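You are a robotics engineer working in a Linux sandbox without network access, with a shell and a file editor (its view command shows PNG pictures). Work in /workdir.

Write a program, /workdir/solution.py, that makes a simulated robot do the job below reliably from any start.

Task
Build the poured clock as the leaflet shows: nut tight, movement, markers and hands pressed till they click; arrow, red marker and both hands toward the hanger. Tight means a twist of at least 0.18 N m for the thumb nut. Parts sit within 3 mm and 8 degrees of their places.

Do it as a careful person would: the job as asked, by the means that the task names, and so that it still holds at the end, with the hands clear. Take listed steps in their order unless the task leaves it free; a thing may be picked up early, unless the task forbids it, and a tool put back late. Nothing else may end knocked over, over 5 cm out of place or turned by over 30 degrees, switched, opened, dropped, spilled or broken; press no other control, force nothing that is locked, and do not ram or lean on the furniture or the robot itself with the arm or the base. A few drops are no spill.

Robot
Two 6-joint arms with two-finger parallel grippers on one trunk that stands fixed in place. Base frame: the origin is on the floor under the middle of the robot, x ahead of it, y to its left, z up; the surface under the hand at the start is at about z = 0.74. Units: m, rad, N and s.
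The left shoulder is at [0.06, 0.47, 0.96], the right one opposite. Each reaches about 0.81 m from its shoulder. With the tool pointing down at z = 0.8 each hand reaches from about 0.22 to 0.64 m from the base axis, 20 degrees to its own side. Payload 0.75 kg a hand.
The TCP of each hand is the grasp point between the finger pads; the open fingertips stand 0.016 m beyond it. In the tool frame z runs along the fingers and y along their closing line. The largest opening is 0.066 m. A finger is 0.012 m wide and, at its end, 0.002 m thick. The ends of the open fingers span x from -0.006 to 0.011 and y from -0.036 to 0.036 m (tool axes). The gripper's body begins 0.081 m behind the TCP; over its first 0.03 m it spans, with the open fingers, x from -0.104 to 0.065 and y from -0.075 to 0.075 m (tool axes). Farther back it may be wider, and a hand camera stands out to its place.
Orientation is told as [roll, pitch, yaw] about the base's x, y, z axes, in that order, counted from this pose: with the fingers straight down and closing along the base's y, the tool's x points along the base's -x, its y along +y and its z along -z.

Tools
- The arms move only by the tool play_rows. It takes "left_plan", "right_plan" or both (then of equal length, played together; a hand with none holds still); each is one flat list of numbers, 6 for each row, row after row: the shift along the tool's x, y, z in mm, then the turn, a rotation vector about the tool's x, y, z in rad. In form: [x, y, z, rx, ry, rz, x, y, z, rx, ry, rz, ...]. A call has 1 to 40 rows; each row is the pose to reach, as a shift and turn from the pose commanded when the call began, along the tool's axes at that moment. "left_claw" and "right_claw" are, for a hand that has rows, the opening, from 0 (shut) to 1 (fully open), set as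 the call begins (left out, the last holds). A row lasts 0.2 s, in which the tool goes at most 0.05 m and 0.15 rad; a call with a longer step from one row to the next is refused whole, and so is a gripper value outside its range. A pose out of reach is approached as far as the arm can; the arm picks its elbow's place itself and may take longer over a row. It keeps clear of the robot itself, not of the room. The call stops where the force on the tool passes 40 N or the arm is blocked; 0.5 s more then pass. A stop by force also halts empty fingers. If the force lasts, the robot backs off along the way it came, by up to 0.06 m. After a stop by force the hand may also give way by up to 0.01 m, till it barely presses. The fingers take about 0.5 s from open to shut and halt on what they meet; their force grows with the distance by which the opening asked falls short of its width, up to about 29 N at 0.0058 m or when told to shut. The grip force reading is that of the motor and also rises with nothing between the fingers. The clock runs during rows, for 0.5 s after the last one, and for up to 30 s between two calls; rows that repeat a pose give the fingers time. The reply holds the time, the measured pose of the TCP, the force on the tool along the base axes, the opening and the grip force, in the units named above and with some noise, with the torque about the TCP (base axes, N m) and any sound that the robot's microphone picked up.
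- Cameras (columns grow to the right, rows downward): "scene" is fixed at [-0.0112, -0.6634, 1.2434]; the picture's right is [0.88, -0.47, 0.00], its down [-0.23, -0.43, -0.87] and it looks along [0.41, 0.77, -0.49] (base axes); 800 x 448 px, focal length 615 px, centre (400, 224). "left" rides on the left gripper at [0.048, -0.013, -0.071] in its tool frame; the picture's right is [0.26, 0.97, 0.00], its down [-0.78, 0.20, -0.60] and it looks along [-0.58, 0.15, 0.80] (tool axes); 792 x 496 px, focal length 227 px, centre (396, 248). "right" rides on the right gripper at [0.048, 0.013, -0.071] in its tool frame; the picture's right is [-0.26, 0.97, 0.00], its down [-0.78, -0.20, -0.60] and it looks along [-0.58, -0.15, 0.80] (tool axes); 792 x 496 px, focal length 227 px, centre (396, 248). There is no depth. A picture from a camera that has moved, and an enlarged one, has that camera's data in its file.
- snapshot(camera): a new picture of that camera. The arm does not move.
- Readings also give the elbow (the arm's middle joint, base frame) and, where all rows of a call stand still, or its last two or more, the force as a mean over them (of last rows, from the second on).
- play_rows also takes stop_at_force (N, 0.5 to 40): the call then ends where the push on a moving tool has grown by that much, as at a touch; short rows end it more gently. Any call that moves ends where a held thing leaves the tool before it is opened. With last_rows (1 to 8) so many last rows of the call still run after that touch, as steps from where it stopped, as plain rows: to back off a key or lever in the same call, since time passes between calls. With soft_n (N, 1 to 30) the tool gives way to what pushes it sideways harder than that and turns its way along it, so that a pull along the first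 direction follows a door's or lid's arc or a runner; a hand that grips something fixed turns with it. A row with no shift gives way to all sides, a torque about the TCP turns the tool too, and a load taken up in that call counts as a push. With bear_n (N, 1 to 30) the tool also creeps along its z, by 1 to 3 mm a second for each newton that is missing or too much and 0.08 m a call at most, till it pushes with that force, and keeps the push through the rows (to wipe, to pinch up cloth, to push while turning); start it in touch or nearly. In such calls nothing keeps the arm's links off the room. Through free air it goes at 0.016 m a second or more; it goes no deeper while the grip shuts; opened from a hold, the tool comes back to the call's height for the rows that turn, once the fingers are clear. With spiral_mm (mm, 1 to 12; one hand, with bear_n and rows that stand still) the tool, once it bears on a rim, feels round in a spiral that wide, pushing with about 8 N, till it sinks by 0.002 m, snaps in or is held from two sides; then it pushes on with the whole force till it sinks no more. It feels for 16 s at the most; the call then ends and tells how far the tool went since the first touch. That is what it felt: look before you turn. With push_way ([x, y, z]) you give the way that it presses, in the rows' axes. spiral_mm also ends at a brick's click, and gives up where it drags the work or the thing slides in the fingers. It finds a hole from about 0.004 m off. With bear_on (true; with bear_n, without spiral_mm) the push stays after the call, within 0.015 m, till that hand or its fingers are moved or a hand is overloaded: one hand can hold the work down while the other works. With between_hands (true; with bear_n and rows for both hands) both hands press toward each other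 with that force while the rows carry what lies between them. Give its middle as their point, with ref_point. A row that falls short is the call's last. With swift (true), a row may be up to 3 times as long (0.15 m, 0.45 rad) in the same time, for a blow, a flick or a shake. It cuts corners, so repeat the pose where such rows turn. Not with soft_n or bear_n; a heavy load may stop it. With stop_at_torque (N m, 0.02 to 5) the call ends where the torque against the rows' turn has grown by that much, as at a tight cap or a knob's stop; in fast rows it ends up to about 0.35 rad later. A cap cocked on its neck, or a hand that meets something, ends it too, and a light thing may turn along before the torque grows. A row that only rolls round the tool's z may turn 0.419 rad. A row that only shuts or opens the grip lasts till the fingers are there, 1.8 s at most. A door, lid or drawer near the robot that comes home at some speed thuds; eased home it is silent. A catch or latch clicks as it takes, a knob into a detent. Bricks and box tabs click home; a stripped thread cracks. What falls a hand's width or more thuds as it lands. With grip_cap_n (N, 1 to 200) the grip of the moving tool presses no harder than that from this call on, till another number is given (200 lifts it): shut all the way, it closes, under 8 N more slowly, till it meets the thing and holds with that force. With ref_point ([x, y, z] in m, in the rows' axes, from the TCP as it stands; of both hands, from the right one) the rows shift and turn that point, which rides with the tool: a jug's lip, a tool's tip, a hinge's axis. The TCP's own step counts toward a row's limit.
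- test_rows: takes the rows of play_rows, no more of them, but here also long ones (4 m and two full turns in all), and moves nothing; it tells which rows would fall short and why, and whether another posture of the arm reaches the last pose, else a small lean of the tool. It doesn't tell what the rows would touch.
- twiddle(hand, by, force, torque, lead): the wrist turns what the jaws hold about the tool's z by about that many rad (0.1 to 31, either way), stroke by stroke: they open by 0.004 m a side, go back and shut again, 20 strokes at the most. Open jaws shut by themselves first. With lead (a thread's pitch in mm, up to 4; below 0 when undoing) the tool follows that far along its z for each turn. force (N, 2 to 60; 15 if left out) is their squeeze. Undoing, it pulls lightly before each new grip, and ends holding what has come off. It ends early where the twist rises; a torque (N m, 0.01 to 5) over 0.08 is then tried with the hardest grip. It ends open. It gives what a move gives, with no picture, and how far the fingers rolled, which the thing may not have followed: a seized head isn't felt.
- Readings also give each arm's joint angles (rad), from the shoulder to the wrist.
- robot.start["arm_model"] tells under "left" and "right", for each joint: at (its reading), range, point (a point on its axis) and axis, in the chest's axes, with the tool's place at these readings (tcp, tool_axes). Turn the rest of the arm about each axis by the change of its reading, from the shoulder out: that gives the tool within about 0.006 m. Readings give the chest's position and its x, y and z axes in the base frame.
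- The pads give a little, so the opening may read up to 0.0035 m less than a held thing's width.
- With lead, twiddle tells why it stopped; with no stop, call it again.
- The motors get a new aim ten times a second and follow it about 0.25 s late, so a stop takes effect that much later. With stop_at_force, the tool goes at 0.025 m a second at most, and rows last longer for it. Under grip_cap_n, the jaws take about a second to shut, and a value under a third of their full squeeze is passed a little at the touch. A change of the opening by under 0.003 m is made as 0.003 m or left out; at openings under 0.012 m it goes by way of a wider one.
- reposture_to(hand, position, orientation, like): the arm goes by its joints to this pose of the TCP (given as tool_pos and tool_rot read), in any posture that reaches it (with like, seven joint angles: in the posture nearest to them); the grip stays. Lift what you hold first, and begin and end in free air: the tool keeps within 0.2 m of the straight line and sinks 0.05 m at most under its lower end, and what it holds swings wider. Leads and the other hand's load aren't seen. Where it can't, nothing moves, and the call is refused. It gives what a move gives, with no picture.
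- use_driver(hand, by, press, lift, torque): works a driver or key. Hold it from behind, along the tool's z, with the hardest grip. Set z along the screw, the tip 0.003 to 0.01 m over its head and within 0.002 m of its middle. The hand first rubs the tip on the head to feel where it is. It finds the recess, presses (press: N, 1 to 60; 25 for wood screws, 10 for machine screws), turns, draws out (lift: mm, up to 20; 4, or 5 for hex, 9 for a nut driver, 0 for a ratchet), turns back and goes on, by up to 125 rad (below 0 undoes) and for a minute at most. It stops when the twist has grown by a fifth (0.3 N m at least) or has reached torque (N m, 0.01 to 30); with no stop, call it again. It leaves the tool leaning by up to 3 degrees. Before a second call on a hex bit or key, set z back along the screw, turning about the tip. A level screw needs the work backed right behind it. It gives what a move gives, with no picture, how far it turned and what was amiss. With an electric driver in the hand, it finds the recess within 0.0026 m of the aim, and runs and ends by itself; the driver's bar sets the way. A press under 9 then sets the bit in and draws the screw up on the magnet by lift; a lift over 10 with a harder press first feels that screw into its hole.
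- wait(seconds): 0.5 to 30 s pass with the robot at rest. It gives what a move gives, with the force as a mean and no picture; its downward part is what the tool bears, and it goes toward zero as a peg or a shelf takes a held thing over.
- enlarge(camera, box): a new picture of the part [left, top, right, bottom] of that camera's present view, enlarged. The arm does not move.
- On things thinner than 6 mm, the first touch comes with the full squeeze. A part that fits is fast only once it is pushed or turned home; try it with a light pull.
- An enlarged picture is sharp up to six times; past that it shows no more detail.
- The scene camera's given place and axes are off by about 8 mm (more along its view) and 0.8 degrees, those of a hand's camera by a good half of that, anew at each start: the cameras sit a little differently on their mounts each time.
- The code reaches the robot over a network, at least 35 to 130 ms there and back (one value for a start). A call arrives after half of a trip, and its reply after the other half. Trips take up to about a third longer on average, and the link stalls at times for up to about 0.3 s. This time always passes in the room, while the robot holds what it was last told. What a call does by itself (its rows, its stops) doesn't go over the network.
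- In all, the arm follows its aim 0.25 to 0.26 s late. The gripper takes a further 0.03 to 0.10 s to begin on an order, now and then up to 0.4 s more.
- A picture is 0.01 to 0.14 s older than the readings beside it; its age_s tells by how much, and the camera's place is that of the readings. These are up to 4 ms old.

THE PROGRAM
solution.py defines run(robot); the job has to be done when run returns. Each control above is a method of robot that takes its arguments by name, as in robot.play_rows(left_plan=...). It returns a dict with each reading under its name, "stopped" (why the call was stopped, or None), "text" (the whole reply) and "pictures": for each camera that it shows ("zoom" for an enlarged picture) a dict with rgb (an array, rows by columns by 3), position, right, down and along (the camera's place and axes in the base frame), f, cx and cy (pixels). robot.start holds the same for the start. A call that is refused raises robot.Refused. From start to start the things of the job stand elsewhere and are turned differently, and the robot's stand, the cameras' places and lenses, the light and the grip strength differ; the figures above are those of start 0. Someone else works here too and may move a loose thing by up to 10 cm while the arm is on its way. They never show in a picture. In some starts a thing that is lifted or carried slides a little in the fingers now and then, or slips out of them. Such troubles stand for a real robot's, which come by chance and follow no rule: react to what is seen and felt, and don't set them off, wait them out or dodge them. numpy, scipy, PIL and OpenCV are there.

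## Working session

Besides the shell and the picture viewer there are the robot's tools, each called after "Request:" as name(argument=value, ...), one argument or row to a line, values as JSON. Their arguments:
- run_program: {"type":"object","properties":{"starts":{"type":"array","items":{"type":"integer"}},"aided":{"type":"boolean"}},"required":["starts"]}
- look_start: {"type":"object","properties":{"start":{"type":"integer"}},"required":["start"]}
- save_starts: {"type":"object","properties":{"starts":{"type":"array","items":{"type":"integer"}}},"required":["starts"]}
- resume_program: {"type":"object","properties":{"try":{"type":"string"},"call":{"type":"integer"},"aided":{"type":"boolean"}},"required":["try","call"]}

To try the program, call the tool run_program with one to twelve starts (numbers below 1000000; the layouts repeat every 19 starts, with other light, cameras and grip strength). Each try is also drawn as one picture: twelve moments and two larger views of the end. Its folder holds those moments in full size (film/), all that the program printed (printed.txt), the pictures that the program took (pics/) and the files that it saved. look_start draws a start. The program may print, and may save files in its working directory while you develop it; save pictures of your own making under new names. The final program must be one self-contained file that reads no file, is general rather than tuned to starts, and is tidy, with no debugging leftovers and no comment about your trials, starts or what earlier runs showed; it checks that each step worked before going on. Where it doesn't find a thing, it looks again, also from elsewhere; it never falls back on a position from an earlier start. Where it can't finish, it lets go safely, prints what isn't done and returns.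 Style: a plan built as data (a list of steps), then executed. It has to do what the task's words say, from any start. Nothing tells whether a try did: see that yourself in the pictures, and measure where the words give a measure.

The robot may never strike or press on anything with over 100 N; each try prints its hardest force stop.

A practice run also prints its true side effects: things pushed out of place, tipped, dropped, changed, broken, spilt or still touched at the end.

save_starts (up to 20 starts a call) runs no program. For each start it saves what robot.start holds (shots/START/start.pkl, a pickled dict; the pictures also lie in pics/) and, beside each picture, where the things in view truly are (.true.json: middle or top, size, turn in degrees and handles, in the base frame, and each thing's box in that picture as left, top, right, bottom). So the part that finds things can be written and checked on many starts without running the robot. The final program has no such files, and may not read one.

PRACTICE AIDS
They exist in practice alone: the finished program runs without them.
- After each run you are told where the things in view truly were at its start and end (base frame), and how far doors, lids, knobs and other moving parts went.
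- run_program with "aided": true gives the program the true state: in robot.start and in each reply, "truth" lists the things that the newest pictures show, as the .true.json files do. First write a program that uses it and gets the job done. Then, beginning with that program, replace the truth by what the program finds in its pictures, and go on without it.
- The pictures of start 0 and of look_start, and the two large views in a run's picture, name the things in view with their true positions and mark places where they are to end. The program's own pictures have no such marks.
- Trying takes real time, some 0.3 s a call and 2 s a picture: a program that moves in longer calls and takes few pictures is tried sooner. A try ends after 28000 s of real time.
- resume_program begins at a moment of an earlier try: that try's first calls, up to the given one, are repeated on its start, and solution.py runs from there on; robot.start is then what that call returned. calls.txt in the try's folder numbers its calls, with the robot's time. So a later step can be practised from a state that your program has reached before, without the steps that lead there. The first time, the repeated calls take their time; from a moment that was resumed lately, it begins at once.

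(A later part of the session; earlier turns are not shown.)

```bash
cd /workdir && cat src/g_steps.py src/z_plan.py
```

```text
# ---------------------------------------------------------------- the case, the movement and the dial

WORK = 0.335


def find_cameras(cell):
    """Measures where each camera sits on its gripper."""
    for arm in cell.arms:
        arm.mount = find_mount(View(cell.robot.start["pictures"][arm.side], arm), arm.nominal_mount)[0]


def calibrate(cell, arm, height, views):
    """Learns an arm's errors from views of the dial, each given by distance, twist and pitch."""
    for view in views:
        travel(arm, viewing_pose(arm, cell.dial[:3, 3], *view))
        seen = cell.pattern.find(arm.look(cell.dial[:3, 3], 1.3 * DIAL_RADIUS), cell.dial, (20, 20, 15, 6, 6, 20))
        if not seen:
            arm.sightings.clear()
            raise Trouble("the dial is not to be seen")
        arm.learn(seen, height, "dial")
        cell.pattern.add(seen)
        cell.dial = levelled(seen.pose, height)


def find_dial(cell):
    spots = [(0.45, 0.40), (0.45, 0.22), (0.42, 0.55), (0.45, 0.0)]
    return cell.search(cell.use(cell.left), "dial", spots, STAND_FACE, dial_places, fit_dial, DIAL_RADIUS)


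def study_dial(cell):
    """Learns the dial's pattern, and from it the left arm's errors."""
    seen = find_dial(cell)
    cell.pattern = Pattern(seen)
    cell.left.learn(seen, STAND_FACE, "dial")
    cell.dial = cell.stand = levelled(seen.pose, STAND_FACE)
    calibrate(cell, cell.left, STAND_FACE, [(0.17, 0, 0), (0.17, 1.6, 0), (0.17, -1.6, 0), (0.2, 0, 0.5)])


def locator(arm, name, shape, places, fit, size):
    """A function that finds a thing again from where the arm stands."""
    def locate(guess):
        view = arm.look(guess[:3, 3], size)
        seen = fit_placed(view, shape, guess, [4, 4, 3, 1, 1, 3], 4 * MM)
        if seen.quality > 0.7 and seen.count > 60:
            return resting(seen.pose)
        view = arm.look()
        for place in places(view, guess[:3, 3], size + 0.1)[:2]:
            seen = fit(view, place)
            if seen:
                return resting(seen.pose)
        raise Trouble(f"the {name} is no longer where it was")
    return locate


def find_case(cell):
    spots = [(0.42, 0.10), (0.40, -0.05), (0.36, 0.25), (0.52, 0.10)]
    if cell.case is not None:
        spots.insert(0, cell.case[:2, 3])
    cell.case = level_at(cell.search(cell.use(cell.left), "case", spots, TABLE, case_places, fit_case, 0.11).pose)


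def tray_edge(cell):
    """Where (y) the tray of small parts begins, on the line across the table on which the clock is to stand."""
    arm, y = cell.left, cell.case[1, 3]
    spot = np.array([WORK + 0.04, y - 0.08, TRAY])
    travel(arm, viewing_pose(arm, spot, 0.33, -outward(arm, spot)), opening=arm.FULL_OPENING)
    plan = Plan(arm.look(), spot, 0.3, 3 * MM)
    band = plan.valid & (np.abs(plan.points[..., 0] - WORK) < 0.05) & (length(plan.points - cell.case[:3, 3]) > 0.09)
    table = plan.colours[band & (np.abs(plan.points[..., 1] - y) < 0.12)]
    against = plan.colours - np.median(table[table[:, 0] >= np.median(table[:, 0])], 0)
    tray = plan.points[(band & (against[..., 0] < -0.12) & (against @ WARM < -0.04)).sum(1) > 12, 0, 1]
    if not (tray < y).any():
        raise Trouble("the tray of small parts is not to be seen")
    return tray[tray < y].max()


def place_case(cell):
    """Sets the case where both arms reach it, with its hanger away from the robot."""
    arm = cell.use(cell.left)
    find_case(cell)
    if cell.tray_edge is None:
        cell.tray_edge = tray_edge(cell)
    goal = level([WORK, max(cell.tray_edge + 0.105, -0.02), TABLE], 25 * DEG)

    def route(case, spot):
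        """The hand's poses while it takes the case by its wall at a spot and moves it."""
        grasp = hand_pose(0.0705 * way(spot[0]) + 0.011 * UP, spot[0] + spot[1])
        middle, swing = [WORK + 0.02, goal[1, 3] + 0.05, TABLE], wrap(heading(goal) - heading(case))
        stations = [level(middle, heading(case) + swing * share) for share in np.linspace(0, 1, int(abs(swing) / 0.3) + 2)]
        return [pose @ grasp for pose in (case, *(raised(pose, 0.016) for pose in (case, *stations, goal)), goal)]

    def effort(spot):
        postures = [arm.posture(pose) for pose in route(cell.case, spot)]
        if any(joints is None for joints in postures):
            return np.inf
        rolls = np.array([joints[5] for joints in postures])
        return np.abs(rolls).max() + 10 * (np.abs(np.diff(rolls)).max() > np.pi) - 4 * min(joints[2] for joints in postures)

    spot = cell.choose("case", [(hour * 30 * DEG, side * np.pi / 2) for hour in range(1, 12) for side in (1, -1)], effort)
    locate = locator(arm, "case", CASE, case_places, fit_case, 0.12)
    cell.case = approach(arm, cell.case, lambda pose: route(pose, spot)[0], [0.08, 0.028], 0.035, locate)
    if effort(spot) == np.inf:
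        raise Trouble("the case is out of the hand's reach")
    grasp, *stations, last = route(cell.case, spot)
    take(arm, grasp, 9 * MM)
    arm.move(*stations, pace=0.02, free=False)
    arm.move(last, pace=0.008, free=False)
    cell.let_go(arm, 0.035)
    cell.case = goal
    look_at_case(cell)
    if length(gap(cell.case, goal)[:2]) > 0.02 or abs(gap(cell.case, goal)[5]) > 15 * DEG:
        raise Trouble("the case did not come along")


def look_at_case(cell):
    arm = cell.use(cell.left)
    travel(arm, viewing_pose(arm, cell.case[:3, 3], 0.22))
    try:
        cell.case = locator(arm, "case", CASE, case_places, fit_case, 0.12)(cell.case)
    except Trouble:
        find_case(cell)


def insert_movement(cell):
    """Takes the movement by two sides, feels it into the case's cradle and presses it home."""
    arm = cell.use(cell.left)

    def grasp_for(pose, quarter):
        return pose @ hand_pose([-5 * MM, 0, 11 * MM], quarter * np.pi / 2)

    def effort(quarter):
        reached = all(arm.posture(grasp_for(place, quarter)) is not None for place in (pose, raised(pose, 0.06), cell.case))
        return abs(quarter) if reached else np.inf

    def look():
        view = arm.look()
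        covers = loops_of(view, MOVEMENT, cell.load.refit(view).local)
        case = fit_placed(view, CASE, cell.case, [5, 5, 3, 0.3, 0.3, 3], 4 * MM, covers)
        if case.quality < 0.5:
            raise Trouble("the case is no longer where it was")
        cell.case = level_at(case.pose)
        return raised(cell.case, CASE_FLOOR)

    if not cell.clicked:
        x, y = cell.dial[:2, 3]
        spots = [(x - 0.16, y), (x - 0.16, y - 0.15), (x - 0.16, y + 0.15), cell.case[:2, 3], (0.45, 0.2)]
        if cell.troubled:
            look_at_case(cell)
        pose = resting(cell.search(arm, "movement", spots, TRAY, movement_places, fit_movement, 0.04).pose)
        quarter = cell.choose("movement", [0, 1, -1, 2], effort)
        locate = locator(arm, "movement", MOVEMENT, movement_places, fit_movement, 0.05)
        pose = approach(arm, pose, lambda pose: grasp_for(pose, quarter), [0.06, 0.02], arm.FULL_OPENING, locate)
        take(arm, grasp_for(pose, quarter), 56 * MM)
        cell.load = load = Load(arm, "movement", MOVEMENT, 18 * MM, pose)
        past_dial = length(np.linspace(pose[:2, 3], cell.case[:2, 3]) - cell.dial[:2, 3]).min() < 0.135
        travel(arm, load.tool_for(raised(cell.case, 0.033)), height=TRAVEL if past_dial or tilt(pose) else 0.79)
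        set_in(cell, look, 6.7 * MM)
        press(cell, arm, load.point, 20, 28)
        top = load.pose[:3, 3] + load.height * UP
        cell.let_go(arm, arm.FULL_OPENING)
        if not cell.clicked:
            press_on(cell, arm, top, 0.03, 22, 30, 38)
    cell.confirm_click("movement")


def look_at_dial(cell, arm):
    """Finds the dial again by its pattern, wherever it has got to."""
    def fit(view, place):
        return cell.pattern.find(view, level(place, heading(cell.dial)), (20, 20, 20, 8, 8, 30))

    place = cell.dial[:3, 3]
    travel(cell.use(arm), viewing_pose(arm, apply(cell.dial, [0.02, 0, 0]), 0.22))
    seen = fit(arm.look(apply(cell.dial, [0.015, 0, 0]), 0.125), place)
    if not seen:
        spots = [place[:2], cell.case[:2, 3], (0.42, 0.25), (0.45, 0.40)]
        seen = cell.search(arm, "dial", spots, TABLE + FACE, dial_places, fit, DIAL_RADIUS)
    cell.dial = seen.pose
    return seen.view


def dial_lies_right(cell):
    """The dial lies flat only with its key in the case's notch, and then its twelve points to the hanger."""
    view = look_at_dial(cell, cell.left)
    if length((cell.dial - cell.case)[:2, 3]) > 0.03:
        return False
    under = level([*cell.dial[:2, 3], cell.case[2, 3]], heading(cell.case))
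    rim = loops_of(view, [Piece(drum(100, -6, 0, 72))], inverse(view.pose) @ cell.dial)
    hanger = fit_placed(view, HANGER, under, [0.5, 0.5, 0.5, 0.2, 0.2, 5], 5 * MM, rim)
    cell.case = level_at(hanger.pose) if hanger.quality > 0.6 else under
    miss = gap(cell.dial, raised(cell.case, FACE))
    return abs(miss[2]) < 4 * MM and tilt(cell.dial) < 1.1 * DEG and abs(miss[5]) < 5 * DEG


def dial_grasp(hour):
    """The hand's pose on the dial with one finger on the rim and the other behind a pin."""
    side, hand = bearing(PINS[hour]), 1 if hour >= 6 else -1
    return hand_pose(87.7 * MM * way(side) - 1.6 * MM * UP, side - hand * np.pi / 2, lean=-hand * 18 * DEG)


def dial_effort(cell, hour):
    """How awkward it is to take the dial by a pin back to its stand; the outer finger needs room below the rim."""
    places = [cell.dial, raised(cell.dial, 0.05), levelled(cell.dial, 0.825), raised(cell.stand, 0.03)]
    if any(cell.left.posture(place @ dial_grasp(hour)) is None for place in places):
        return np.inf
    finger = apply(cell.dial, PINS[hour] * 1.35 - 8 * MM * UP)
    tops = [top for thing, radius, top in ((cell.stand, 0.055, STAND_FACE - 6 * MM), (cell.case, 0.088, TABLE + CASE_RIM))
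            if length(finger[:2] - thing[:2, 3]) < radius]
    return max(max([TRAY, *tops]) + 4 * MM - finger[2], 0) / (2 * MM) + 0.3 * abs(hour - 9)


def see_dial(cell, view, spread=(8, 8, 3, 1, 1, 10)):
    seen = cell.pattern.find(view, cell.dial, spread) or cell.pattern.find(view.arm.look(), cell.dial)
    if not seen:
        raise Trouble("the dial is not to be seen")
    cell.dial = seen.pose
    return seen


def carry_dial(cell, *places, **options):
    """Moves the held dial and measures anew how it sits in the fingers."""
    load = cell.load
    if places:
        load.arm.move(*map(load.tool_for, places), **options)
    cell.dial = load.pose
    load.held = see_dial(cell, load.arm.look(), (5, 5, 5, 5, 5, 5)).in_hand


def lift_dial(cell, hour):
    arm, grasp = cell.left, dial_grasp(hour)
    start = approach(arm, cell.dial, lambda pose: pose @ grasp, [0.05, 0.016], 0.036,
                     lambda guess: see_dial(cell, arm.look(), (20, 20, 8, 3, 3, 20)).pose)
    take(arm, start @ grasp, 26 * MM)
    if on_stand(start):
        cell.stand = start
    cell.load = Load(arm, "dial", DIAL, 0.0, start)
    cell.load.origin = cell.stand
    carry_dial(cell, raised(start, 0.03), levelled(start, max(start[2, 3] + 0.035, 0.826)), pace=0.015)


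def on_stand(dial):
    return tilt(dial) < 2 * DEG and abs(dial[2, 3] - STAND_FACE) < 6 * MM


def slanting(seat):
    """The dial's way down the spindle. Drawn toward its lowered side, its hole slides over the spindle's steps."""
    def at(height, pull):
        slant = min(np.arctan((height - 3 * MM) / (75 * MM)), 10 * DEG)
        return seat @ frame(turn([-slant, 0, 0]), [0, pull, height])

    return [at(27 * MM, 1 * MM), *(at(height * MM, 4.5 * MM) for height in (24, 16, 12, 8))]


def thread_dial(cell):
    """Brings the held dial's hole over the spindle and down past its steps."""
    load, seat = cell.load, raised(cell.case, FACE)
    for attempt in range(4):
        aim = shifted(seat, 2 * MM * min(attempt, 1) * way(2.1 * attempt))
        carry_dial(cell, raised(aim, 0.045), pace=0.012 if attempt else 0.03)
        goal = load.tool_for(raised(aim, 0.030))
        load.arm.line_up(goal, load.point, 10 * MM, 0.7 * MM)
        load.arm.lower(goal, load.point, 4 * MM)
        carry_dial(cell)
        if load.height_over(seat) < 28.5 * MM:
            carry_dial(cell, *slanting(aim), pace=0.004, free=False)
            seat = shifted(seat, (load.pose - seat)[:3, 3] * [1, 1, 0])
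            if load.height_over(seat) < 11.5 * MM:
                return seat
    raise Trouble("the dial does not go over the spindle")


def mount_dial(cell):
    """Takes the dial by its nine o'clock pin and lays it on the case; a fallen dial first goes back on its stand."""
    arm = cell.use(cell.left)
    if cell.troubled:
        if dial_lies_right(cell):
            return
        if not on_stand(cell.dial):
            lift_dial(cell, cell.choose("dial", range(3, 12), lambda hour: dial_effort(cell, hour)))
            cell.put_down(cell.stand)
            cell.dial = cell.stand
        look_at_case(cell)
    travel(arm, raised(cell.case, FACE + 0.045) @ dial_grasp(9), opening=arm.FULL_OPENING)
    cell.case = level_at(locator(arm, "case", CASE_OUTSIDE, case_places, fit_case, 0.12)(cell.case))
    lift_dial(cell, 9)
    seat = thread_dial(cell)
    carry_dial(cell, raised(seat, 4 * MM), raised(seat, -2 * MM), pace=0.003, free=False)
    cell.let_go(arm, 0.04, 0.05)
    if not dial_lies_right(cell):
        raise Trouble("the dial does not lie right on the case")


def align_arms(cell):
    """Learns the right arm's errors from the mounted dial, and makes both arms agree on where it is."""
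    arm, place = cell.use(cell.right), cell.dial[:2, 3]
    calibrate(cell, arm, TABLE + FACE, [(0.25, 0, 0), (0.17, 0, 0.5), (0.17, 1.2, 0), (0.17, -1.2, 0)])
    arm.errors[6:8] += place - cell.dial[:2, 3]
    cell.dial[:2, 3] = place
    edge = cell.tray_edge
    cell.spots = [np.array([x, edge + y, TRAY]) for x, y in
                  ((0.36, -0.10), (0.53, -0.10), (0.68, -0.12), (0.30, -0.15), (0.42, -0.28), (0.60, -0.28), (0.52, 0.05), (0.35, 0.1))]


# ---------------------------------------------------------------- the plan

PLAN = [
    ("find the cameras on the hands", find_cameras),
    ("study the dial", study_dial),
    ("set the case ready", place_case),
    ("press the movement into the case", insert_movement),
    ("lay the dial on the case", mount_dial),
    ("bring the arms into line", align_arms),
    ("slip on the washer", slip_on, WASHER, 0.0),
    ("slip on the thumb nut", slip_on, NUT, 11.5 * MM),
    ("tighten the thumb nut", tighten_nut),
    ("press on the red marker", press_marker, RED_MARKER, 12),
    *[(f"press on the brass marker at {hour}", press_marker, BRASS_MARKER, hour) for hour in (9, 6, 3)],
    *[(f"press on the white marker at {hour}", press_marker, WHITE_MARKER, hour) for hour in (10, 8, 11, 7, 1, 5, 2, 4)],
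    ("press on the hour hand", press_hand, HOUR_HAND, 14.5 * MM, 9 * MM),
    ("press on the minute hand", press_hand, MINUTE_HAND, 23.6 * MM, 6 * MM),
]
TRIES = 6


def carry_out(cell, name, action, *arguments):
    cell.last_seen, cell.tried = None, []
    for attempt in range(TRIES):
        try:
            cell.troubled = attempt > 0
            action(cell, *arguments)
            return True
        except Trouble as trouble:
            print(f"{name}: {trouble}")
        try:
            cell.recover()
        except Trouble as trouble:
            print(f"{name}: {trouble}")
    return False


def run(robot):
    cell = Cell(robot)
    for number, step in enumerate(PLAN):
        if not carry_out(cell, *step):
            print("Not done:", "; ".join(name for name, *_ in PLAN[number:]))
            break
    else:
        print("The clock is built.")
    for arm in cell.arms:
        carry_out(cell, "take the hands away", Cell.park, arm)
```

```bash
cd /workdir && cat src/h_parts.py
```

```text
# ---------------------------------------------------------------- finding and taking the small parts

LEAFLET = 0.62
ANGLES = np.arange(-110, 111, 10) * DEG
PITCHES = np.arange(0, 37, 4) * DEG


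def survey(cell, spot):
    """Looks down on a spot and notes the loose parts that stand round it, on the table or on the dial."""
    for arm in (cell.right, cell.left):
        try:
            pose = viewing_pose(arm, spot, 0.3, -0.6 * outward(arm, spot))
            break
        except Trouble:
            continue
    else:
        return
    travel(cell.use(arm), pose, opening=arm.FULL_OPENING)
    view, middle = arm.look(spot, 0.14), cell.dial[:3, 3]
    found = [(kind, seen) for kind, seen in parts_in(view, KINDS, spot, 0.2) if not hides(cell.dial, view, seen.pose[:3, 3])]
    if length(spot[:2] - middle[:2]) < 0.2 and cell.troubled:
        mounts = apply(cell.dial, [np.zeros(3), *PINS])
        found += [(kind, seen) for kind, seen in parts_in(view, KINDS, middle, 0.11)
                  if length(seen.pose[:2, 3] - middle[:2]) < DIAL_RADIUS and length(mounts[:, :2] - seen.pose[:2, 3]).min() > 6 * MM]
    for kind, seen in found:
        forget(cell, seen.pose)
        cell.parts.append((kind, level_at(seen.pose)))


def hides(dial, view, point):
    """Whether a point on the table is behind the dial, so that what is seen there stands on the dial."""
    return length(view.on_plane(view.project(point), dial[2, 3]) - dial[:3, 3]) < DIAL_RADIUS


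def forget(cell, pose):
    cell.parts = [(kind, other) for kind, other in cell.parts if length((other - pose)[:2, 3]) > 14 * MM]


def is_real(cell, kind, pose):
    """Tells a part near the leaflet from a printed one by a look from another side."""
    if pose[0, 3] < LEAFLET - 0.06:
        return True
    arm = cell.use(cell.right)
    try:
        travel(arm, viewing_pose(arm, pose[:3, 3], 0.25, 0.0, 50 * DEG))
    except Trouble:
        return False
    return kind.fit(arm.look(pose[:3, 3], 0.05), pose, 5 * MM) is not None


def find_part(cell, kind):
    """The pose of a loose part of that kind; if none is known, one spot after another is searched."""
    for _ in range(len(cell.spots) + 1):
        known = [pose for other, pose in cell.parts if other is kind]
        for pose in sorted(known, key=lambda pose: length((pose - cell.dial)[:2, 3])):
            if is_real(cell, kind, pose):
                return pose
            forget(cell, pose)
        cell.spots.append(cell.spots.pop(0))
        survey(cell, cell.spots[-1])
    raise Trouble(f"no {kind.name} is to be found")


def strain(arm, point, angle, pitch):
    """How awkward it is for the arm to work at a point with the fingers so."""
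    tool = hand_pose(point, angle, pitch)
    wrist = tool[:3, 3] - 0.2 * tool[:3, 2] - arm.shoulder
    reach = max(length(wrist), length(wrist + 0.08 * UP))
    overhang = 0.104 * np.cos(pitch) - 0.097 * np.sin(pitch)
    if reach > 0.588 or abs(wrap(angle)) > 110 * DEG or overhang > max(LEAFLET - point[0], 0.065):
        return np.inf
    slope = np.arcsin(wrist[2] / length(wrist)) - np.arccos(length(wrist) / 0.606)
    bend = np.arccos((np.cos(slope) * way(bearing(wrist)) + np.sin(slope) * UP) @ tool[:3, 2])
    return (max(reach - 0.555, 0) / 0.02 + (max(0.55 - bend, 0) / 0.12) ** 2 + near_trunk(shifted(tool, [-0.025, 0, 0])) / 0.015
            + (wrap(angle - bearing(wrist)) / 1.5) ** 2 * (0.3 + 2 * np.sin(pitch)))


def retry_cost(cell, deed, arm, angle):
    """Ways of turning the fingers that were tried for a deed in this step count as dearer."""
    return sum(2 * np.cos(angle - other) ** 8 for *who, other in cell.tried if who == [deed, arm.side])


class Hold:
    """The easiest way for an arm to take a part from one pose to another with its fingers at a given pitch."""

    def __init__(self, cell, arm, pitch, kind, start, end, view):
        def at_start(angle):
            return strain(arm, start[:3, 3], angle, pitch) + retry_cost(cell, "pick", arm, angle)

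        def at_end(angle):
            blind = 0.0 if view is None else max(abs(wrap(angle - view)) - 75 * DEG, 0) / (35 * DEG)
            return strain(arm, end[:3, 3], angle, pitch) + blind ** 2

        self.arm, self.pitch, self.kind = arm, pitch, kind
        if kind.pointed:
            swing = wrap(heading(end) - heading(start))
            self.first = min(ANGLES, key=lambda a: at_start(a) + at_end(a + swing) + np.sin(a - heading(start)) ** 2)
            self.last = self.first + swing
        else:
            self.last = min(ANGLES, key=at_end)
            self.first = min(ANGLES, key=lambda a: at_start(a) + 0.3 * abs(a - self.last))
        self.twist = self.first - heading(start) if kind.pointed else 0.0
        self.cost = at_start(self.first) + at_end(self.last) + (pitch / (22 * DEG)) ** 2

    def turned(self, pose, angle):
        """A round part counts as pointing the way the fingers do."""
        return pose if self.kind.pointed else pose @ frame(turn_z(angle - heading(pose)))

    def at(self, place):
        return self.turned(place, self.last)

    def grasp(self, pose):
        return hand_pose(pose[:3, 3] + (self.kind.grip + 3 * MM * np.sin(self.pitch)) * UP, heading(pose) + self.twist, self.pitch)


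def plan_hold(cell, arms, kind, start, end, view=None):
    """The easiest hold of all; view is the way in which the camera had best look at the end."""
    return min((Hold(cell, arm, pitch, kind, start, end, view) for arm in arms for pitch in PITCHES), key=lambda hold: hold.cost)


def pick(cell, hold, guess):
    arm, kind = cell.use(hold.arm), hold.kind

    def locate(guess):
        view = arm.look(guess[:3, 3], 0.04)
        seen = kind.fit(view, guess, 4 * MM) or next((seen for _, seen in parts_in(view, [kind], guess[:3, 3], 0.03)), None)
        if not seen:
            raise Trouble(f"the {kind.name} is no longer where it was")
        return hold.turned(level_at(seen.pose), hold.first)

    forget(cell, guess)
    cell.last_seen = guess
    cell.tried.append(("pick", arm.side, hold.first))
    pose = approach(arm, hold.turned(guess, hold.first), hold.grasp, [0.022], 2 * kind.radius + 11 * MM, locate, CARRY)
    take(arm, hold.grasp(pose), 2 * kind.radius, squeeze=kind.squeeze)
    cell.load = Load(arm, kind.name, kind.shape, kind.height, pose)
    cell.load.taken[1, 3] = 0


def fetch(cell, kind, place, hover, view=None):
    """Brings a part over a place on the dial; if neither arm reaches both ends, it changes hands on the dial's face."""
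    if cell.last_seen is not None:
        spot = np.array([*cell.last_seen[:2, 3], TRAY])
        cell.spots = [other for other in cell.spots if length(other - spot) > 0.03] + [spot]
        survey(cell, spot)
    start, end = find_part(cell, kind), cell.dial @ frame(place=place)
    hold = plan_hold(cell, cell.arms, kind, start, end, view)
    if hold.cost > 6:
        stop = shifted(cell.dial, -0.042 * way(outward(cell.right, cell.dial[:3, 3])))
        first, second = plan_hold(cell, [cell.right], kind, start, stop), plan_hold(cell, cell.arms, kind, stop, end, view)
        if first.cost + second.cost + 2 < hold.cost:
            pick(cell, first, start)
            cell.put_down(first.at(stop))
            hold, start = second, stop
    if hold.cost == np.inf:
        forget(cell, start)
        raise Trouble(f"the {kind.name} is out of reach")
    pick(cell, hold, start)

    def look():
        """One picture tells how the part sits in the fingers and where its place is."""
        for _ in range(3):
            seat = hold.at(cell.dial @ frame(place=place))
            if length((cell.load.pose - seat)[:2, 3]) > 10 * MM:
                travel(hold.arm, cell.load.tool_for(raised(seat, hover)), height=CARRY)
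            view = hold.arm.look(apply(hold.arm.tool, [0.015, 0, TIP]), 0.045)
            cell.load.refit(view)
            see_dial(cell, view)
            seat = hold.at(cell.dial @ frame(place=place))
            if length((cell.load.pose - seat)[:2, 3]) < 10 * MM:
                return seat
        raise Trouble("the clock does not stay in its place")
    return look


# ---------------------------------------------------------------- the spindle's parts and the markers

SPINDLE_TOP = 29.5 * MM
NUT_TOP = 12.8 * MM
CENTRE = np.zeros(3)


def come_over(cell, place):
    """Brings a hand over a place on the dial, as upright as can be, and looks at it."""
    def effort(arm, angle, pitch):
        change = min(length(apply(arm.tool, PADS) - point) / 0.15, 1) + 0.3 * abs(wrap(angle - looking(arm.tool)))
        return strain(arm, point, angle, pitch) + (pitch / (12 * DEG)) ** 2 + retry_cost(cell, "press", arm, angle) + change

    for _ in range(3):
        point = apply(cell.dial, place)
        arm, angle, pitch = min(itertools.product(cell.arms, ANGLES, PITCHES), key=lambda option: effort(*option))
        travel(cell.use(arm), hand_pose([*point[:2], CARRY], angle, pitch), height=CARRY, opening=0.035)
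        view = arm.look(point, 0.055)
        see_dial(cell, view)
        if length(apply(cell.dial, place) - point) < 10 * MM:
            return view
    raise Trouble("the clock does not stay in its place")


def spot_part(cell, view, kind, place, lifts=(0,)):
    """Where a part is that sits at a place on the dial, or about so much (mm) higher; None if it is not there."""
    seats = [cell.dial @ frame(place=place + lift * MM * UP) for lift in lifts]
    fits = [fit_placed(view, shaded(kind.shape), seat, [0.8, 0.8, 3, 1, 1, 4], 2 * MM) for seat in seats]
    seen = max(fits, key=lambda fit: fit.quality)
    return seen.pose if seen.quality > 0.5 and kind.colour_fits(seen) else None


def is_mounted(cell, kind, place, lifts):
    """After some trouble, finds the clock again and tells whether the part got to its place all the same."""
    if not cell.troubled:
        return False
    look_at_dial(cell, cell.left)
    return spot_part(cell, come_over(cell, place), kind, place, lifts) is not None


def slip_on(cell, kind, rest):
    """Lets a ring down the spindle till it rests about that high over the dial."""
    place, lifts = rest * UP, (0, 3, 7, 11, 15)
    if not is_mounted(cell, kind, place, lifts):
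        look = fetch(cell, kind, CENTRE, SPINDLE_TOP + 10 * MM)
        load, arm = cell.load, cell.load.arm
        for _ in range(5):
            seat = look()
            goal = load.tool_for(raised(seat, SPINDLE_TOP))
            arm.line_up(goal, load.point, 4 * MM, 0.6 * MM)
            arm.lower(goal, load.point, 3 * MM)
            arm.move(load.tool_for(raised(seat, max(rest - 7 * MM, 1 * MM))), pace=0.004, free=False)
            if load.height_over(seat) < max(rest + 4 * MM, 12 * MM):
                break
            arm.move(raised(arm.tool, SPINDLE_TOP + 6 * MM - load.height_over(seat)), pace=0.01)
        else:
            raise Trouble(f"the {kind.name} does not go down the spindle")
        cell.let_go(arm, load.width + 14 * MM)
    for _ in range(3):
        view = come_over(cell, place)
        ring = spot_part(cell, view, kind, place, lifts)
        if ring is None:
            raise Trouble(f"the {kind.name} is not on the spindle")
        if ring[2, 3] - cell.dial[2, 3] < rest + 2.5 * MM:
            return
        press_on(cell, view.arm, ring[:3, 3] + kind.height * UP, 16 * MM, 6)
    raise Trouble(f"the {kind.name} hangs on the spindle")


def look_at_nut(cell, arm, height):
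    """Where the nut is on the spindle, given about how high it stands over the dial."""
    view = arm.look(cell.dial[:3, 3], 0.055)
    see_dial(cell, view)
    nut = spot_part(cell, view, NUT, height * UP, (0, 3, -3))
    if nut is None:
        raise Trouble("the nut is not on the spindle")
    return nut[:3, 3]


def tighten_nut(cell):
    """Screws the nut down in long strokes of the wrist, pressing on it so that the case holds still."""
    arm, wound = cell.use(cell.left), 2.75

    def over(nut, height=2.5 * MM):
        pose = frame(turn_z(outward(arm, nut)) @ TOOL_DOWN, nut + (height + TIP) * UP)
        joints = arm.posture(pose)
        if joints is None:
            raise Trouble("the nut is out of reach")
        return pose @ frame(turn_z(joints[5] - wound))

    if cell.troubled:
        look_at_dial(cell, arm)
    travel(arm, over(cell.dial[:3, 3], 0.04), opening=0.042)
    nut = look_at_nut(cell, arm, 9 * MM)
    arm.move(over(nut, 3.5 * MM), pace=0.012, opening=0.036)
    friction = []
    for _ in range(14):
        height = nut[2] - cell.dial[2, 3]
        near_seat = height < 5.6 * MM
        arm.settle(over(nut), TIPS, 1.3 * MM, 1.3 * MM)
        arm.grip(0, grip_cap_n=FULL_GRIP)
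        if not 21 * MM < arm.opening < 27 * MM:
            raise Trouble("the fingers missed the nut")
        arm.push(TIPS, 14)
        if not arm.roll(2 * wound, 0.25 if near_seat else 0.41, stop_at_torque=0.15):
            friction += [] if near_seat else [arm.twist]
        elif near_seat and arm.joints[5] > -1.9 and nip_up(arm, np.median(friction or [0.15])):
            arm.push(TIPS, 0)
            return cell.let_go(arm, 0.036)
        arm.push(TIPS, 0, opening=0.036)
        arm.roll(arm.joints[5] - wound)
        nut = look_at_nut(cell, arm, max(height - 1 * MM, 4 * MM))
    raise Trouble("the nut does not get tight")


def nip_up(arm, friction):
    """Turns the seated nut in small steps till the twist, less the wrist's friction, is well over what is asked."""
    arm.push(TIPS, 15)
    twists, narrowest = [0.0], arm.opening
    for _ in range(9):
        arm.roll(0.1)
        twists.append(arm.twist - friction)
        narrowest = min(narrowest, arm.opening)
        slipping = arm.opening > narrowest + 0.7 * MM and max(twists) > 0.25
        if np.mean(twists[-2:]) > 0.29 or slipping:
            return True
    return np.mean(twists[-4:]) > 0.22


def press_in(cell, kind, place, mouth, hover, view=None):
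    """Sets a part on its pin or shaft, lets go and presses on it till it clicks."""
    if not cell.clicked and not is_mounted(cell, kind, place, (0, 3)):
        set_in(cell, fetch(cell, kind, place, hover, view), mouth)
        load = cell.load
        if kind.pointed:
            press(cell, load.arm, load.point, 20, 28)
        else:
            load.arm.push(load.point, 0)
        cell.let_go(load.arm, load.width + 14 * MM, 0.03)
    for attempt in range(4):
        if cell.clicked:
            break
        if cell.pops and attempt % 2 and not kind.pointed:
            press_on(cell, come_over(cell, CENTRE).arm, apply(cell.dial, NUT_TOP * UP), 15 * MM, 22, 30, 38)
            continue
        view = come_over(cell, place)
        part = spot_part(cell, view, kind, place, (0, 3))
        if part is None:
            cell.last_seen = cell.dial @ frame(place=place)
            raise Trouble(f"the {kind.name} is not in its place")
        press_on(cell, view.arm, part[:3, 3] + (kind.height + 1 * MM) * UP, 9 * MM if kind is HOUR_HAND else 3 * MM, 22, 30, 38)
    cell.confirm_click(kind.name)


def press_marker(cell, kind, hour):
    pin = PINS[hour % 12]
    press_in(cell, kind, pin, 6 * MM, 13 * MM, heading(cell.dial) + bearing(pin))


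def press_hand(cell, kind, seat, mouth):
    press_in(cell, kind, seat * UP, mouth, SPINDLE_TOP + 8 * MM - seat)
```

```bash
cd /workdir && cat src/d2_things.py dev/harness.py
```

```text
# ---------------------------------------------------------------- the other things

TABLE = 0.740
TRAY = 0.744
STAND_FACE = 0.7945
CASE_FLOOR = 8 * MM
CASE_RIM = 26 * MM
FACE = 32 * MM
FULL_GRIP = 200


def rounded_box(middle, half, height, radius):
    ball = np.vstack([ring(radius * np.cos(a), radius * np.sin(a), 12) for a in np.linspace(-np.pi / 2, np.pi / 2, 5)])
    corners = block((middle - half + radius, middle + half - radius), (radius - half, half - radius), (radius, height - radius))
    return (corners[:, None] + ball).reshape(-1, 3)


def off_notch(points, eye):
    return np.abs(np.arctan2(points[:, 1], points[:, 0])) > 0.16


def marker_shape(radius, tone):
    dome = np.vstack([ring(radius * np.cos(a), 9 + 1.5 * np.sin(a)) for a in (0, 0.4, 0.8, 1.2)])
    return [Piece(drum(radius, 0, 9), ANY, marks=48), Piece(dome, tone, marks=48)]


def blade(root, shoulder, widest, tip):
    return Piece([[x, side * y, 1.5] for x, y in ((0, root), (shoulder, widest), (tip, 0)) for side in (1, -1)], LIGHT, marks=70)


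CASE_ROUND = [Piece(drum(75, 0, 26, 72), WARM, False, 100, off_notch), Piece(ring(66, 26, 72), DARK, False, 70, off_notch)]
HANGER = [Piece(block((70, 122), (-11, 11), (3,)), WARM, False, 60, lambda points, eye: points[:, 0] > 84)]
CRADLE = [Piece(block((-36.4, 26.4), (side * 28.6, side * 31.4), (14.7,)), LIGHT, False, 40) for side in (1, -1)] + [
    Piece(block((end * 28.6 - 5, end * 31.4 - 5), (side * 14.2, side * 28), (14.7,)), LIGHT, False, 16,
          lambda points, eye: np.abs(points[:, 1]) < 27) for side in (1, -1) for end in (1, -1)]
CASE_OUTSIDE = HANGER + [Piece(drum(74.5, 0, 26, 72), marks=0)] + CASE_ROUND
CASE = CASE_OUTSIDE + CRADLE
SPINDLE = [Piece(drum(3.7, 18, 31.5, 16), WARM, marks=24), Piece(drum(3.4, 31.5, 38.5, 16), WARM, marks=20),
           Piece(drum(2.65, 38.5, 47.6, 16), ANY, marks=24),
           Piece(np.vstack([drum(1.75, 47.6, 52.1, 16), ring(0.9, 53.6, 16)]), ANY, marks=16)]
MOVEMENT = [Piece(rounded_box(-5, 28, 18, 2.5), DARK, marks=100),
            Piece([[11.6, 7.4, 18], [11.6, -7.4, 18], [21.8, 0, 18]], RED, False, 36)] + SPINDLE


def case_places(view, centre, half):
    plan = Plan(view, centre + 0.02 * UP, half, 3 * MM)
    return [place - 0.02 * UP for place in plan.discs(np.clip(plan.colours @ WARM, 0.1, 0.65), 75 * MM, 0.12, 0.4)]


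def fit_case(view, place):
    seen = fit_placed(view, CASE_ROUND[:1], level(place), [15, 15, 4, 1, 1, 1], 15 * MM)
    seen = fit_placed(view, CASE_ROUND, seen.pose, [5, 5, 4, 1, 1, 1], 4 * MM)
    local, warmth = best_heading(view, seen.local, block((96, 106, 116), (-8, -4, 0, 4, 8), (3,)), WARM)
    seen = fit_placed(view, CASE, view.pose @ local, [3, 3, 3, 1, 1, 3], 2.5 * MM)
    return seen if warmth > 0.25 and seen.quality > 0.5 and seen.count > 100 else None


def movement_places(view, centre, half):
    plan = Plan(view, centre + 0.014 * UP, half, 2 * MM)
    return [place - 0.014 * UP for place in plan.discs(plan.colours @ DARK, 29 * MM, 0.3, 0.6, 1.6)]


def fit_movement(view, place):
    spots = np.mgrid[-36:37:1.5, -36:37:1.5, 18:19].reshape(3, -1).T
    colours, shown = colours_at(view, inverse(view.pose) @ level(place), spots)
    red = shown & (colours @ RED > 0.6) & (colours[:, 1] - colours[:, 2] < 0.4)
    if red.sum() < 5:
        return None
    arrow = np.median(spots[red], 0) * [MM, MM, 0]
    for spread, slants in (([5, 5, 4, 1, 1, 20], [np.zeros(3)]), ([9, 9, 12, 10, 10, 20], [0.3 * way(k * np.pi / 3) for k in range(6)])):
        fits = []
        for angle in bearing(arrow) + np.array([0, -0.4, 0.4]):
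            for slant in slants:
                guess = frame(turn(slant), place + arrow + length(slant) * 0.03 * UP) @ level(-15 * MM * way(angle), angle)
                seen = fit_placed(view, MOVEMENT[:2], guess, spread, 8 * MM)
                fits.append(fit_placed(view, MOVEMENT, seen.pose, np.array(spread) * [0.6, 0.6, 0.7, 1, 1, 0.25], 1.5 * MM))
        seen = max(fits, key=lambda fit: fit.quality)
        if seen.quality > 0.6 and seen.count > 70:
            return seen
    return None


class Kind:
    """A kind of small part: its shape, its size (mm) and the tone by which it stands out."""

    def __init__(self, name, shape, radius, height, tone, least, looks_right, grip=3, pointed=False):
        self.name, self.shape, self.radius, self.height = name, shape, radius * MM, height * MM
        self.tone, self.least, self.looks_right, self.pointed = tone, least, looks_right, pointed
        self.grip, self.squeeze = grip * MM, FULL_GRIP if height > 5 else 8

    def places(self, plan):
        return plan.discs(plan.colours @ self.tone, self.radius, self.least, 0.7, 1.8)

    def colour_fits(self, sighting):
        (top, shown), (ground, bare) = (colours_at(sighting.view, sighting.local, ring(share * self.radius / MM, height / MM, 16))
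                                        for share, height in ((0.7, self.height), (2.0, 0.0)))
        if shown.sum() < 4 or bare.sum() < 4:
            return False
        colour = np.median(top[shown], 0)
        return self.looks_right(colour, colour @ LIGHT - np.median(ground[bare] @ LIGHT))

    def fit(self, view, guess, slack):
        """The part standing near a guessed pose, or None."""
        seen = fit_placed(view, self.shape[self.pointed:], guess, [slack / MM, slack / MM, 3, 1, 1, 10], slack)
        pose = seen.pose
        if self.pointed:
            spots = block(np.arange(14, 38, 3), (-2, 0, 2), (1.5,))
            pose = view.pose @ best_heading(view, seen.local, spots, LIGHT)[0]
        seen = fit_placed(view, self.shape, pose, [2, 2, 2, 0.7, 0.7, 6], 1.2 * MM)
        return seen if seen.quality > 0.6 and seen.count > 25 and self.colour_fits(seen) else None


def is_white(colour, lighter):
    return abs(colour @ WARM) < 0.3 and lighter > -0.15


def is_brass(colour, lighter):
    return colour[1] - colour[2] > 0.4 and colour[0] - colour[1] < 0.5


def is_red(colour, lighter):
    return colour[0] - colour[1] > 0.5


def is_black(colour, lighter):
    return abs(colour @ WARM) < 0.3 and lighter < -0.25


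WASHER = Kind("rubber washer", [Piece(drum(14, 0, 4), DARK, marks=72)], 14, 4, DARK, 0.3, is_black, 0.5)
NUT = Kind("thumb nut", [Piece(drum(12.7, 0, 9), ANY, marks=60), Piece(ring(12.7, 9), WARM, marks=60), Piece(ring(4.3, 9), ANY, False, 24)],
           13, 9, WARM, 0.3, is_brass, 5.5)
RED_MARKER = Kind("red marker", marker_shape(8.5, RED), 8.5, 9, RED, 0.35, is_red)
BRASS_MARKER = Kind("brass marker", marker_shape(8.5, WARM), 8.5, 9, WARM, 0.3, is_brass)
WHITE_MARKER = Kind("white marker", marker_shape(6.5, LIGHT), 6.5, 9, LIGHT, 0.06, is_white)
HOUR_HAND = Kind("hour hand", [blade(3.5, 34.3, 5.5, 47.7), Piece(drum(9, 0, 8.5), ANY, marks=48),
                               Piece(ring(9, 8.5), LIGHT, marks=48), Piece(ring(2.8, 8.5), DARK, False, 16)],
                 9, 8.5, LIGHT, 0.06, is_white, pointed=True)
MINUTE_HAND = Kind("minute hand", [blade(4, 49.5, 4, 68.7), Piece(drum(7, 0, 8.7), ANY, marks=48),
                                   Piece(np.vstack([ring(7, 8.7), ring(5.6, 10.2)]), WARM, marks=48)],
                   7, 9, WARM, 0.25, is_brass, pointed=True)
KINDS = [WASHER, NUT, RED_MARKER, BRASS_MARKER, HOUR_HAND, MINUTE_HAND, WHITE_MARKER]


def parts_in(view, kinds, centre, half):
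    """The small parts that stand round a centre on the table, as (kind, sighting) pairs."""
    plan = Plan(view, centre + 11 * MM * UP, half, 1.25 * MM)
    found = []
    for kind in kinds:
        for top in kind.places(plan)[:25]:
            seen = kind.fit(view, level(top - kind.height * UP), 4 * MM)
            if seen:
                found.append((kind, seen))
    kept = []
    for kind, seen in sorted(found, key=lambda pair: -pair[1].quality):
        if all(length((seen.pose - other.pose)[:2, 3]) > 11 * MM for _, other in kept):
            kept.append((kind, seen))
    return kept

# ======================= development harness =======================
import pickle, time, os, traceback, types, glob
np.set_printoptions(precision=4, suppress=True, linewidth=170)
CALLS = [0]
LOG = []
LAST = {}
LIMIT = [1100]
_link = Cell.link
def _dev_link(self, name, **a):
    r = _link(self, name, **a); CALLS[0] += 1
    if 'left_force' in r or 'right_force' in r: LAST['reply'] = r
    if 'clock' in r: LAST['clock'] = r['clock']
    if 'truth' in r and r['truth']: LAST['truth'] = r['truth']
    LAST['cell'] = self
    if LAST.get('clock', 0) > LIMIT[0]: print('TIME LIMIT'); raise _Stop
    if r.get('heard') or r.get('stopped'): say('   !!', name, r.get('heard'), r.get('stopped'))
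    if 'out of reach' in r['text']: say('   !!', [l for l in r['text'].split('\n') if 'out of reach' in l])
    LOG.append((CALLS[0], name, a, {k: v for k, v in r.items() if k != 'pictures'}))
    return r
Cell.link = _dev_link
_print = print
_LOGF = [None]
def say(*a):
    if _LOGF[0] is None: _LOGF[0] = open('log.txt', 'w')
    _print('[%d %.0fs]' % (CALLS[0], LAST.get('clock', 0)), *a, flush=True, file=_LOGF[0])
def print(*a):
    say('>>>>', *a); _print('[%d]' % CALLS[0], ' '.join(map(str, a))[:130], flush=True)
def mm(v): return np.round(np.asarray(v) / MM, 1)
def pg(a, b):
    d = gap(a, b); return '%s mm %s deg' % (mm(d[:3]), np.round(d[3:] / DEG, 1))
def pp(p): return '%s h%.1f t%.1f' % (mm(p[:3, 3]), heading(p) / DEG, tilt(p) / DEG)
def truth(name): return [(t['centre'], t['yaw'], t['tilt'], t['foot_top_z'], t['size']) for t in LAST.get('truth', []) if name in t['name']]
class _P(pickle.Pickler):
    def persistent_id(s, o):
        if o is s.robot: return 'robot'
        if isinstance(o, types.MethodType): return 'link'
        if isinstance(o, cv2.SIFT): return 'sift'
        if isinstance(o, type) and globals().get(o.__name__) is o and o.__module__ == Cell.__module__: return 'g:' + o.__name__
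        if isinstance(o, Kind): return 'k:' + o.name
class _U(pickle.Unpickler):
    def persistent_load(s, i):
        if i == 'robot': return s.robot
        if i == 'link': return None
        if i == 'sift': return cv2.SIFT_create(1500)
        if i[:2] == 'k:': return next(k for k in KINDS if k.name == i[2:])
        return globals()[i[2:]]
def checkpoint(cell, name):
    with open('ck_%04d.pkl' % CALLS[0], 'wb') as f:
        p = _P(f); p.robot = cell.robot; p.dump((cell, CALLS[0], name))
def restore(robot, run, call, now=None):
    with open(glob.glob('/workdir/runs/%s*/ck_%04d.pkl' % (run, call))[0], 'rb') as f:
        u = _U(f); u.robot = robot; cell, CALLS[0], name = u.load()
    for arm in cell.arms:
        arm.link = cell.link
        if arm.side + '_tool_pos' in robot.start: arm.take_reading(robot.start)
    if now: CALLS[0] = now
    if now:
        for arm in cell.arms: arm.command = None
    LAST['name'] = name
    return cell
def brief(r, side='left'):
    keep = [l for l in r['text'].split('\n') if not l.startswith(('left_', 'right_', 'chest', 'clock', 'left joints', 'right joints', 'truth'))]
    return 'F%s T%s w%.1f g%.0f %s' % (r[side + '_force'], r[side + '_ft_torque'], r[side + '_width'] / MM, r[side + '_gripper_force'], ' | '.join(keep)[:400])
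def overlay(view, items, name=None):
    im = view.rgb.copy()
    for shape, local in items:
        P, N, _ = marks_of(view, shape, local)
        for u in view.pixels(apply(local, P)): cv2.circle(im, (int(u[0] * 8), int(u[1] * 8)), 7, (255, 0, 255), -1, cv2.LINE_AA, 3)
    cv2.imwrite('ov_%04d%s.jpg' % (CALLS[0], name or ''), im[..., ::-1])
_real_run = run
def run(robot):
    t = time.time()
    try: experiment(robot)
    except Exception: say(traceback.format_exc()); _print(traceback.format_exc()[-400:])
    pickle.dump(LOG, open('log.pkl', 'wb')); pickle.dump(FOLLOW, open('follow.pkl', 'wb')); print('end; sim %.0f real %.0f s' % (LAST.get('clock', 0), time.time() - t))
FOLLOW = []
_follow = Arm.follow
def _dev_follow(self, path, opening=None, free=True, pause=0):
    if self.command is None: self.anchor()
    q0, w0 = self.joints.copy(), self.wander.copy()
    r = _follow(self, path, opening, free, pause)
    if self.command is None: return r
    c = self.chain.solve(self.command, self.joints)[0]
    FOLLOW.append(dict(call=CALLS[0], side=self.side, free=free, q0=q0, path=np.array(path), q=self.joints.copy(), c=c, sag=self.sag(self.joints), lever=self.rates_at(self.joints, [0, 0, -0.2])[2], w0=w0, pause=pause))
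    return r
Arm.follow = _dev_follow

def after(owner, name):
    def deco(f):
        orig = globals()[name] if owner is None else getattr(owner, name)
        def g(*a, **k):
            r = orig(*a, **k); f(r, *a, **k); return r
        if owner is None: globals()[name] = g
        else: setattr(owner, name, g)
    return deco
def near_truth(pose, key=''):
    T = [t for t in LAST.get('truth', []) if key in t['name']]
    if not T: return ''
    t = min(T, key=lambda t: length(np.array(t['centre'][:2]) - pose[:2, 3]))
    return '| true %s %s h%.0f t%.0f z%s' % (t['name'], t['centre'][:2], wrap((t['yaw'] + 90) * DEG) / DEG, t['tilt'], t['foot_top_z'])
def F(arm):
    r = LAST['reply']; return 'F%s w%.1f' % (r[arm.side + '_force'], arm.opening / MM)
def rel(what, arm):
    load = LAST['cell'].load; seat = LAST.get('seat')
    if load and seat is not None: say('      %-8s' % what, mm(load.pose[:3, 3] - seat[:3, 3]), 'tilt %.1f h%.1f' % (tilt(load.pose) / DEG, wrap(heading(load.pose) - heading(seat)) / DEG), F(arm))
_feel = feel_in
def feel_in(load, seat, mouth, aside):
    LAST['seat'] = seat; r = _feel(load, seat, mouth, aside); say('    PECK', load.name, r); return r
after(Arm, 'line_up')(lambda r, arm, *a: rel('lined', arm))
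after(Arm, 'lower')(lambda r, arm, g, p, b: rel('lower %.0f' % (b / MM), arm))
after(Arm, 'push')(lambda r, arm, p, *f, **k: rel('push %.0f' % max(f), arm))
_refit = Load.refit
def _dev_refit(self, view):
    before = self.held
    try: s = _refit(self, view)
    except Trouble: overlay(view, [(self.shape, inverse(self.arm.mount) @ self.held)], 'bad'); raise
    say('    refit', pg(before, self.held), 'q%.2f n%d' % (s.quality, s.count)); overlay(view, [(self.shape, s.local)]); return s
Load.refit = _dev_refit
_find = Pattern.find
def _dev_find(self, view, guess, *a):
    s = _find(self, view, guess, *a); say('    dial', s and '%s | %s n%d' % (pp(s.pose), pg(guess, s.pose), s.count)); return s
Pattern.find = _dev_find
after(None, 'approach')(lambda r, arm, guess, *a: say('   located', pp(r), 'moved', mm(r[:3, 3] - guess[:3, 3]), near_truth(r)))
_take = take
def take(arm, grasp, *a, **k):
    try: _take(arm, grasp, *a, **k)
    finally: say('   take', pg(grasp, arm.tool), F(arm))
after(None, 'plan_hold')(lambda h, *a: say('   hold', h.arm.side, 'pitch %.0f first %.0f last %.0f cost %.1f' % (h.pitch / DEG, h.first / DEG, h.last / DEG, h.cost)))
after(None, 'survey')(lambda r, cell, spot: say('   survey', spot, [(k.name[:8], tuple(int(v) for v in mm(p[:3, 3]))) for k, p in cell.parts]))
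after(None, 'look_at_nut')(lambda r, cell, *a: say('   nut', mm(r - cell.dial[:3, 3]), 'twist', cell.left.twist))
after(None, 'nip_up')(lambda r, arm, f: say('   nip', r, 'friction', f, 'twists', [l[3]['left_ft_torque'][2] for l in LOG[-10:] if 'left_ft_torque' in l[3]]))
after(None, 'tray_edge')(lambda r, cell: say('   edge', r))
after(None, 'dial_lies_right')(lambda r, cell: say('   checked dial', r, pg(raised(cell.case, FACE), cell.dial), truth('dial'), truth('case')))
after(None, 'find_mount')(lambda r, v, n: say('   mount', pg(n, r[0]), 'q%.2f' % r[1]))
after(None, 'calibrate')(lambda r, cell, arm, *a: say('   errors', arm.side, np.round(arm.errors[:9] * 1e3, 1)))
after(None, 'fit_case')(lambda s, v, p: say('   fit_case', s and '%s q%.2f n%d' % (pp(s.pose), s.quality, s.count), s and near_truth(s.pose, 'case')))
after(None, 'fit_movement')(lambda s, v, p: say('   fit_movement', s and '%s q%.2f n%d' % (pp(s.pose), s.quality, s.count), s and near_truth(s.pose, 'movem')))
after(None, 'fit_dial')(lambda s, v, p: say('   fit_dial', s and '%s q%.2f n%d' % (pp(s.pose), s.quality, s.count), s and near_truth(s.pose, 'dial')))
after(Cell, 'recover')(lambda r, cell: say('   recovered'))
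_carry = carry_out
STOP = [None]
class _Stop(Exception): pass
def carry_out(cell, name, *a):
    names = [s[0] for s in PLAN]
    if name in names:
        k = names.index(name)
        if CALLS[0]: checkpoint(cell, k)
        if STOP[0] is not None and k >= STOP[0]: raise _Stop
        say('==== STEP', k, name); LAST['seat'] = None
    return _carry(cell, name, *a)
def go_on(cell, first, stop=None):
    STOP[0] = stop
    try:
        for step in PLAN[first:]:
            if not carry_out(cell, *step): say('FAILED'); break
        for arm in cell.arms: cell.park(arm)
    except _Stop: pass
def resume(robot, run, call, stop=None):
    cell = restore(robot, run, call); go_on(cell, LAST['name'], stop)
def full(robot, stop=None):
    STOP[0] = stop
    try: _real_run(robot)
    except _Stop: pass


def dump(tag, view, **k):
    d = dict(jpg=cv2.imencode('.jpg', view.rgb, [cv2.IMWRITE_JPEG_QUALITY, 96])[1], focal=view.focal, centre=view.centre, opening=view.opening, mount=view.arm.mount, tool=view.tool, **k)
    pickle.dump(d, open('dump_%s_%04d.pkl' % (tag, CALLS[0]), 'wb'))
_spot = spot_part
def spot_part(cell, view, kind, place, lifts=(0,)):
    r = _spot(cell, view, kind, place, lifts); seat = cell.dial @ frame(place=place)
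    q = max(fit_placed(view, shaded(kind.shape), raised(seat, l * MM), [0.8, 0.8, 3, 1, 1, 4], 2 * MM).quality for l in lifts)
    say('   spot', kind.name, None if r is None else pg(seat, r), 'q%.2f' % q, near_truth(seat, kind.name.split()[-1]))
    if kind is not NUT or r is None: dump('spot', view, dial=cell.dial, kind=kind.name, place=place)
    return r
_refit2 = Load.refit
def _dump_refit(self, view):
    if self.name != 'movement': dump('refit', view, held=self.held, taken=self.taken, kind=self.name, dial=LAST['cell'].dial)
    return _refit2(self, view)
Load.refit = _dump_refit
_press_on = press_on
def press_on(cell, arm, top, opening, *forces):
    say('    PRESS ON', arm.side, 'pitch %.0f' % (np.arccos(-arm.tool[2, 2]) / DEG), mm(top)); LAST['top'] = top
    _press_on(cell, arm, top, opening, *forces); LAST['top'] = None
def _rel2(what, arm, point):
    if LAST.get('top') is not None: say('      %-8s' % what, mm(apply(arm.tool, point) - LAST['top']), F(arm))
after(Arm, 'lower')(lambda r, arm, g, p, b: _rel2('lower', arm, p))
after(Arm, 'push')(lambda r, arm, p, *f, **k: _rel2('push %.0f' % max(f), arm, p))
after(Cell, 'choose')(lambda r, cell, name, *a: say('   chose', name, r))
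after(None, 'carry_dial')(lambda r, cell, *a, **k: say('      dial to seat', pg(raised(cell.case, FACE), cell.dial)))

DROPS = {}
_move = Arm.move
def _dev_move(self, *goals, **k):
    cell = LAST.get('cell'); load = cell and cell.load
    if load and load.arm is self and DROPS.get(load.name) and length((goals[-1] - self.tool)[:2, 3]) > 0.08:
        path = self.path_through(goals, k.get('pace', 0.04)); share = DROPS[load.name].pop(0)
        start = self.tool; far = np.array([length((self.tool_at(q) - start)[:2, 3]) for q in path])
        n = max(int(np.searchsorted(far, share * far[-1])), 1)
        self.follow(path[:n]); say('   INJECTED DROP', load.name, share, pp(load.pose))
        self.follow(path[n:n + 2] or path[-1:], opening=load.width + 0.012); self.grip(0)
        raise Trouble('injected drop')
    return _move(self, *goals, **k)
Arm.move = _dev_move
```

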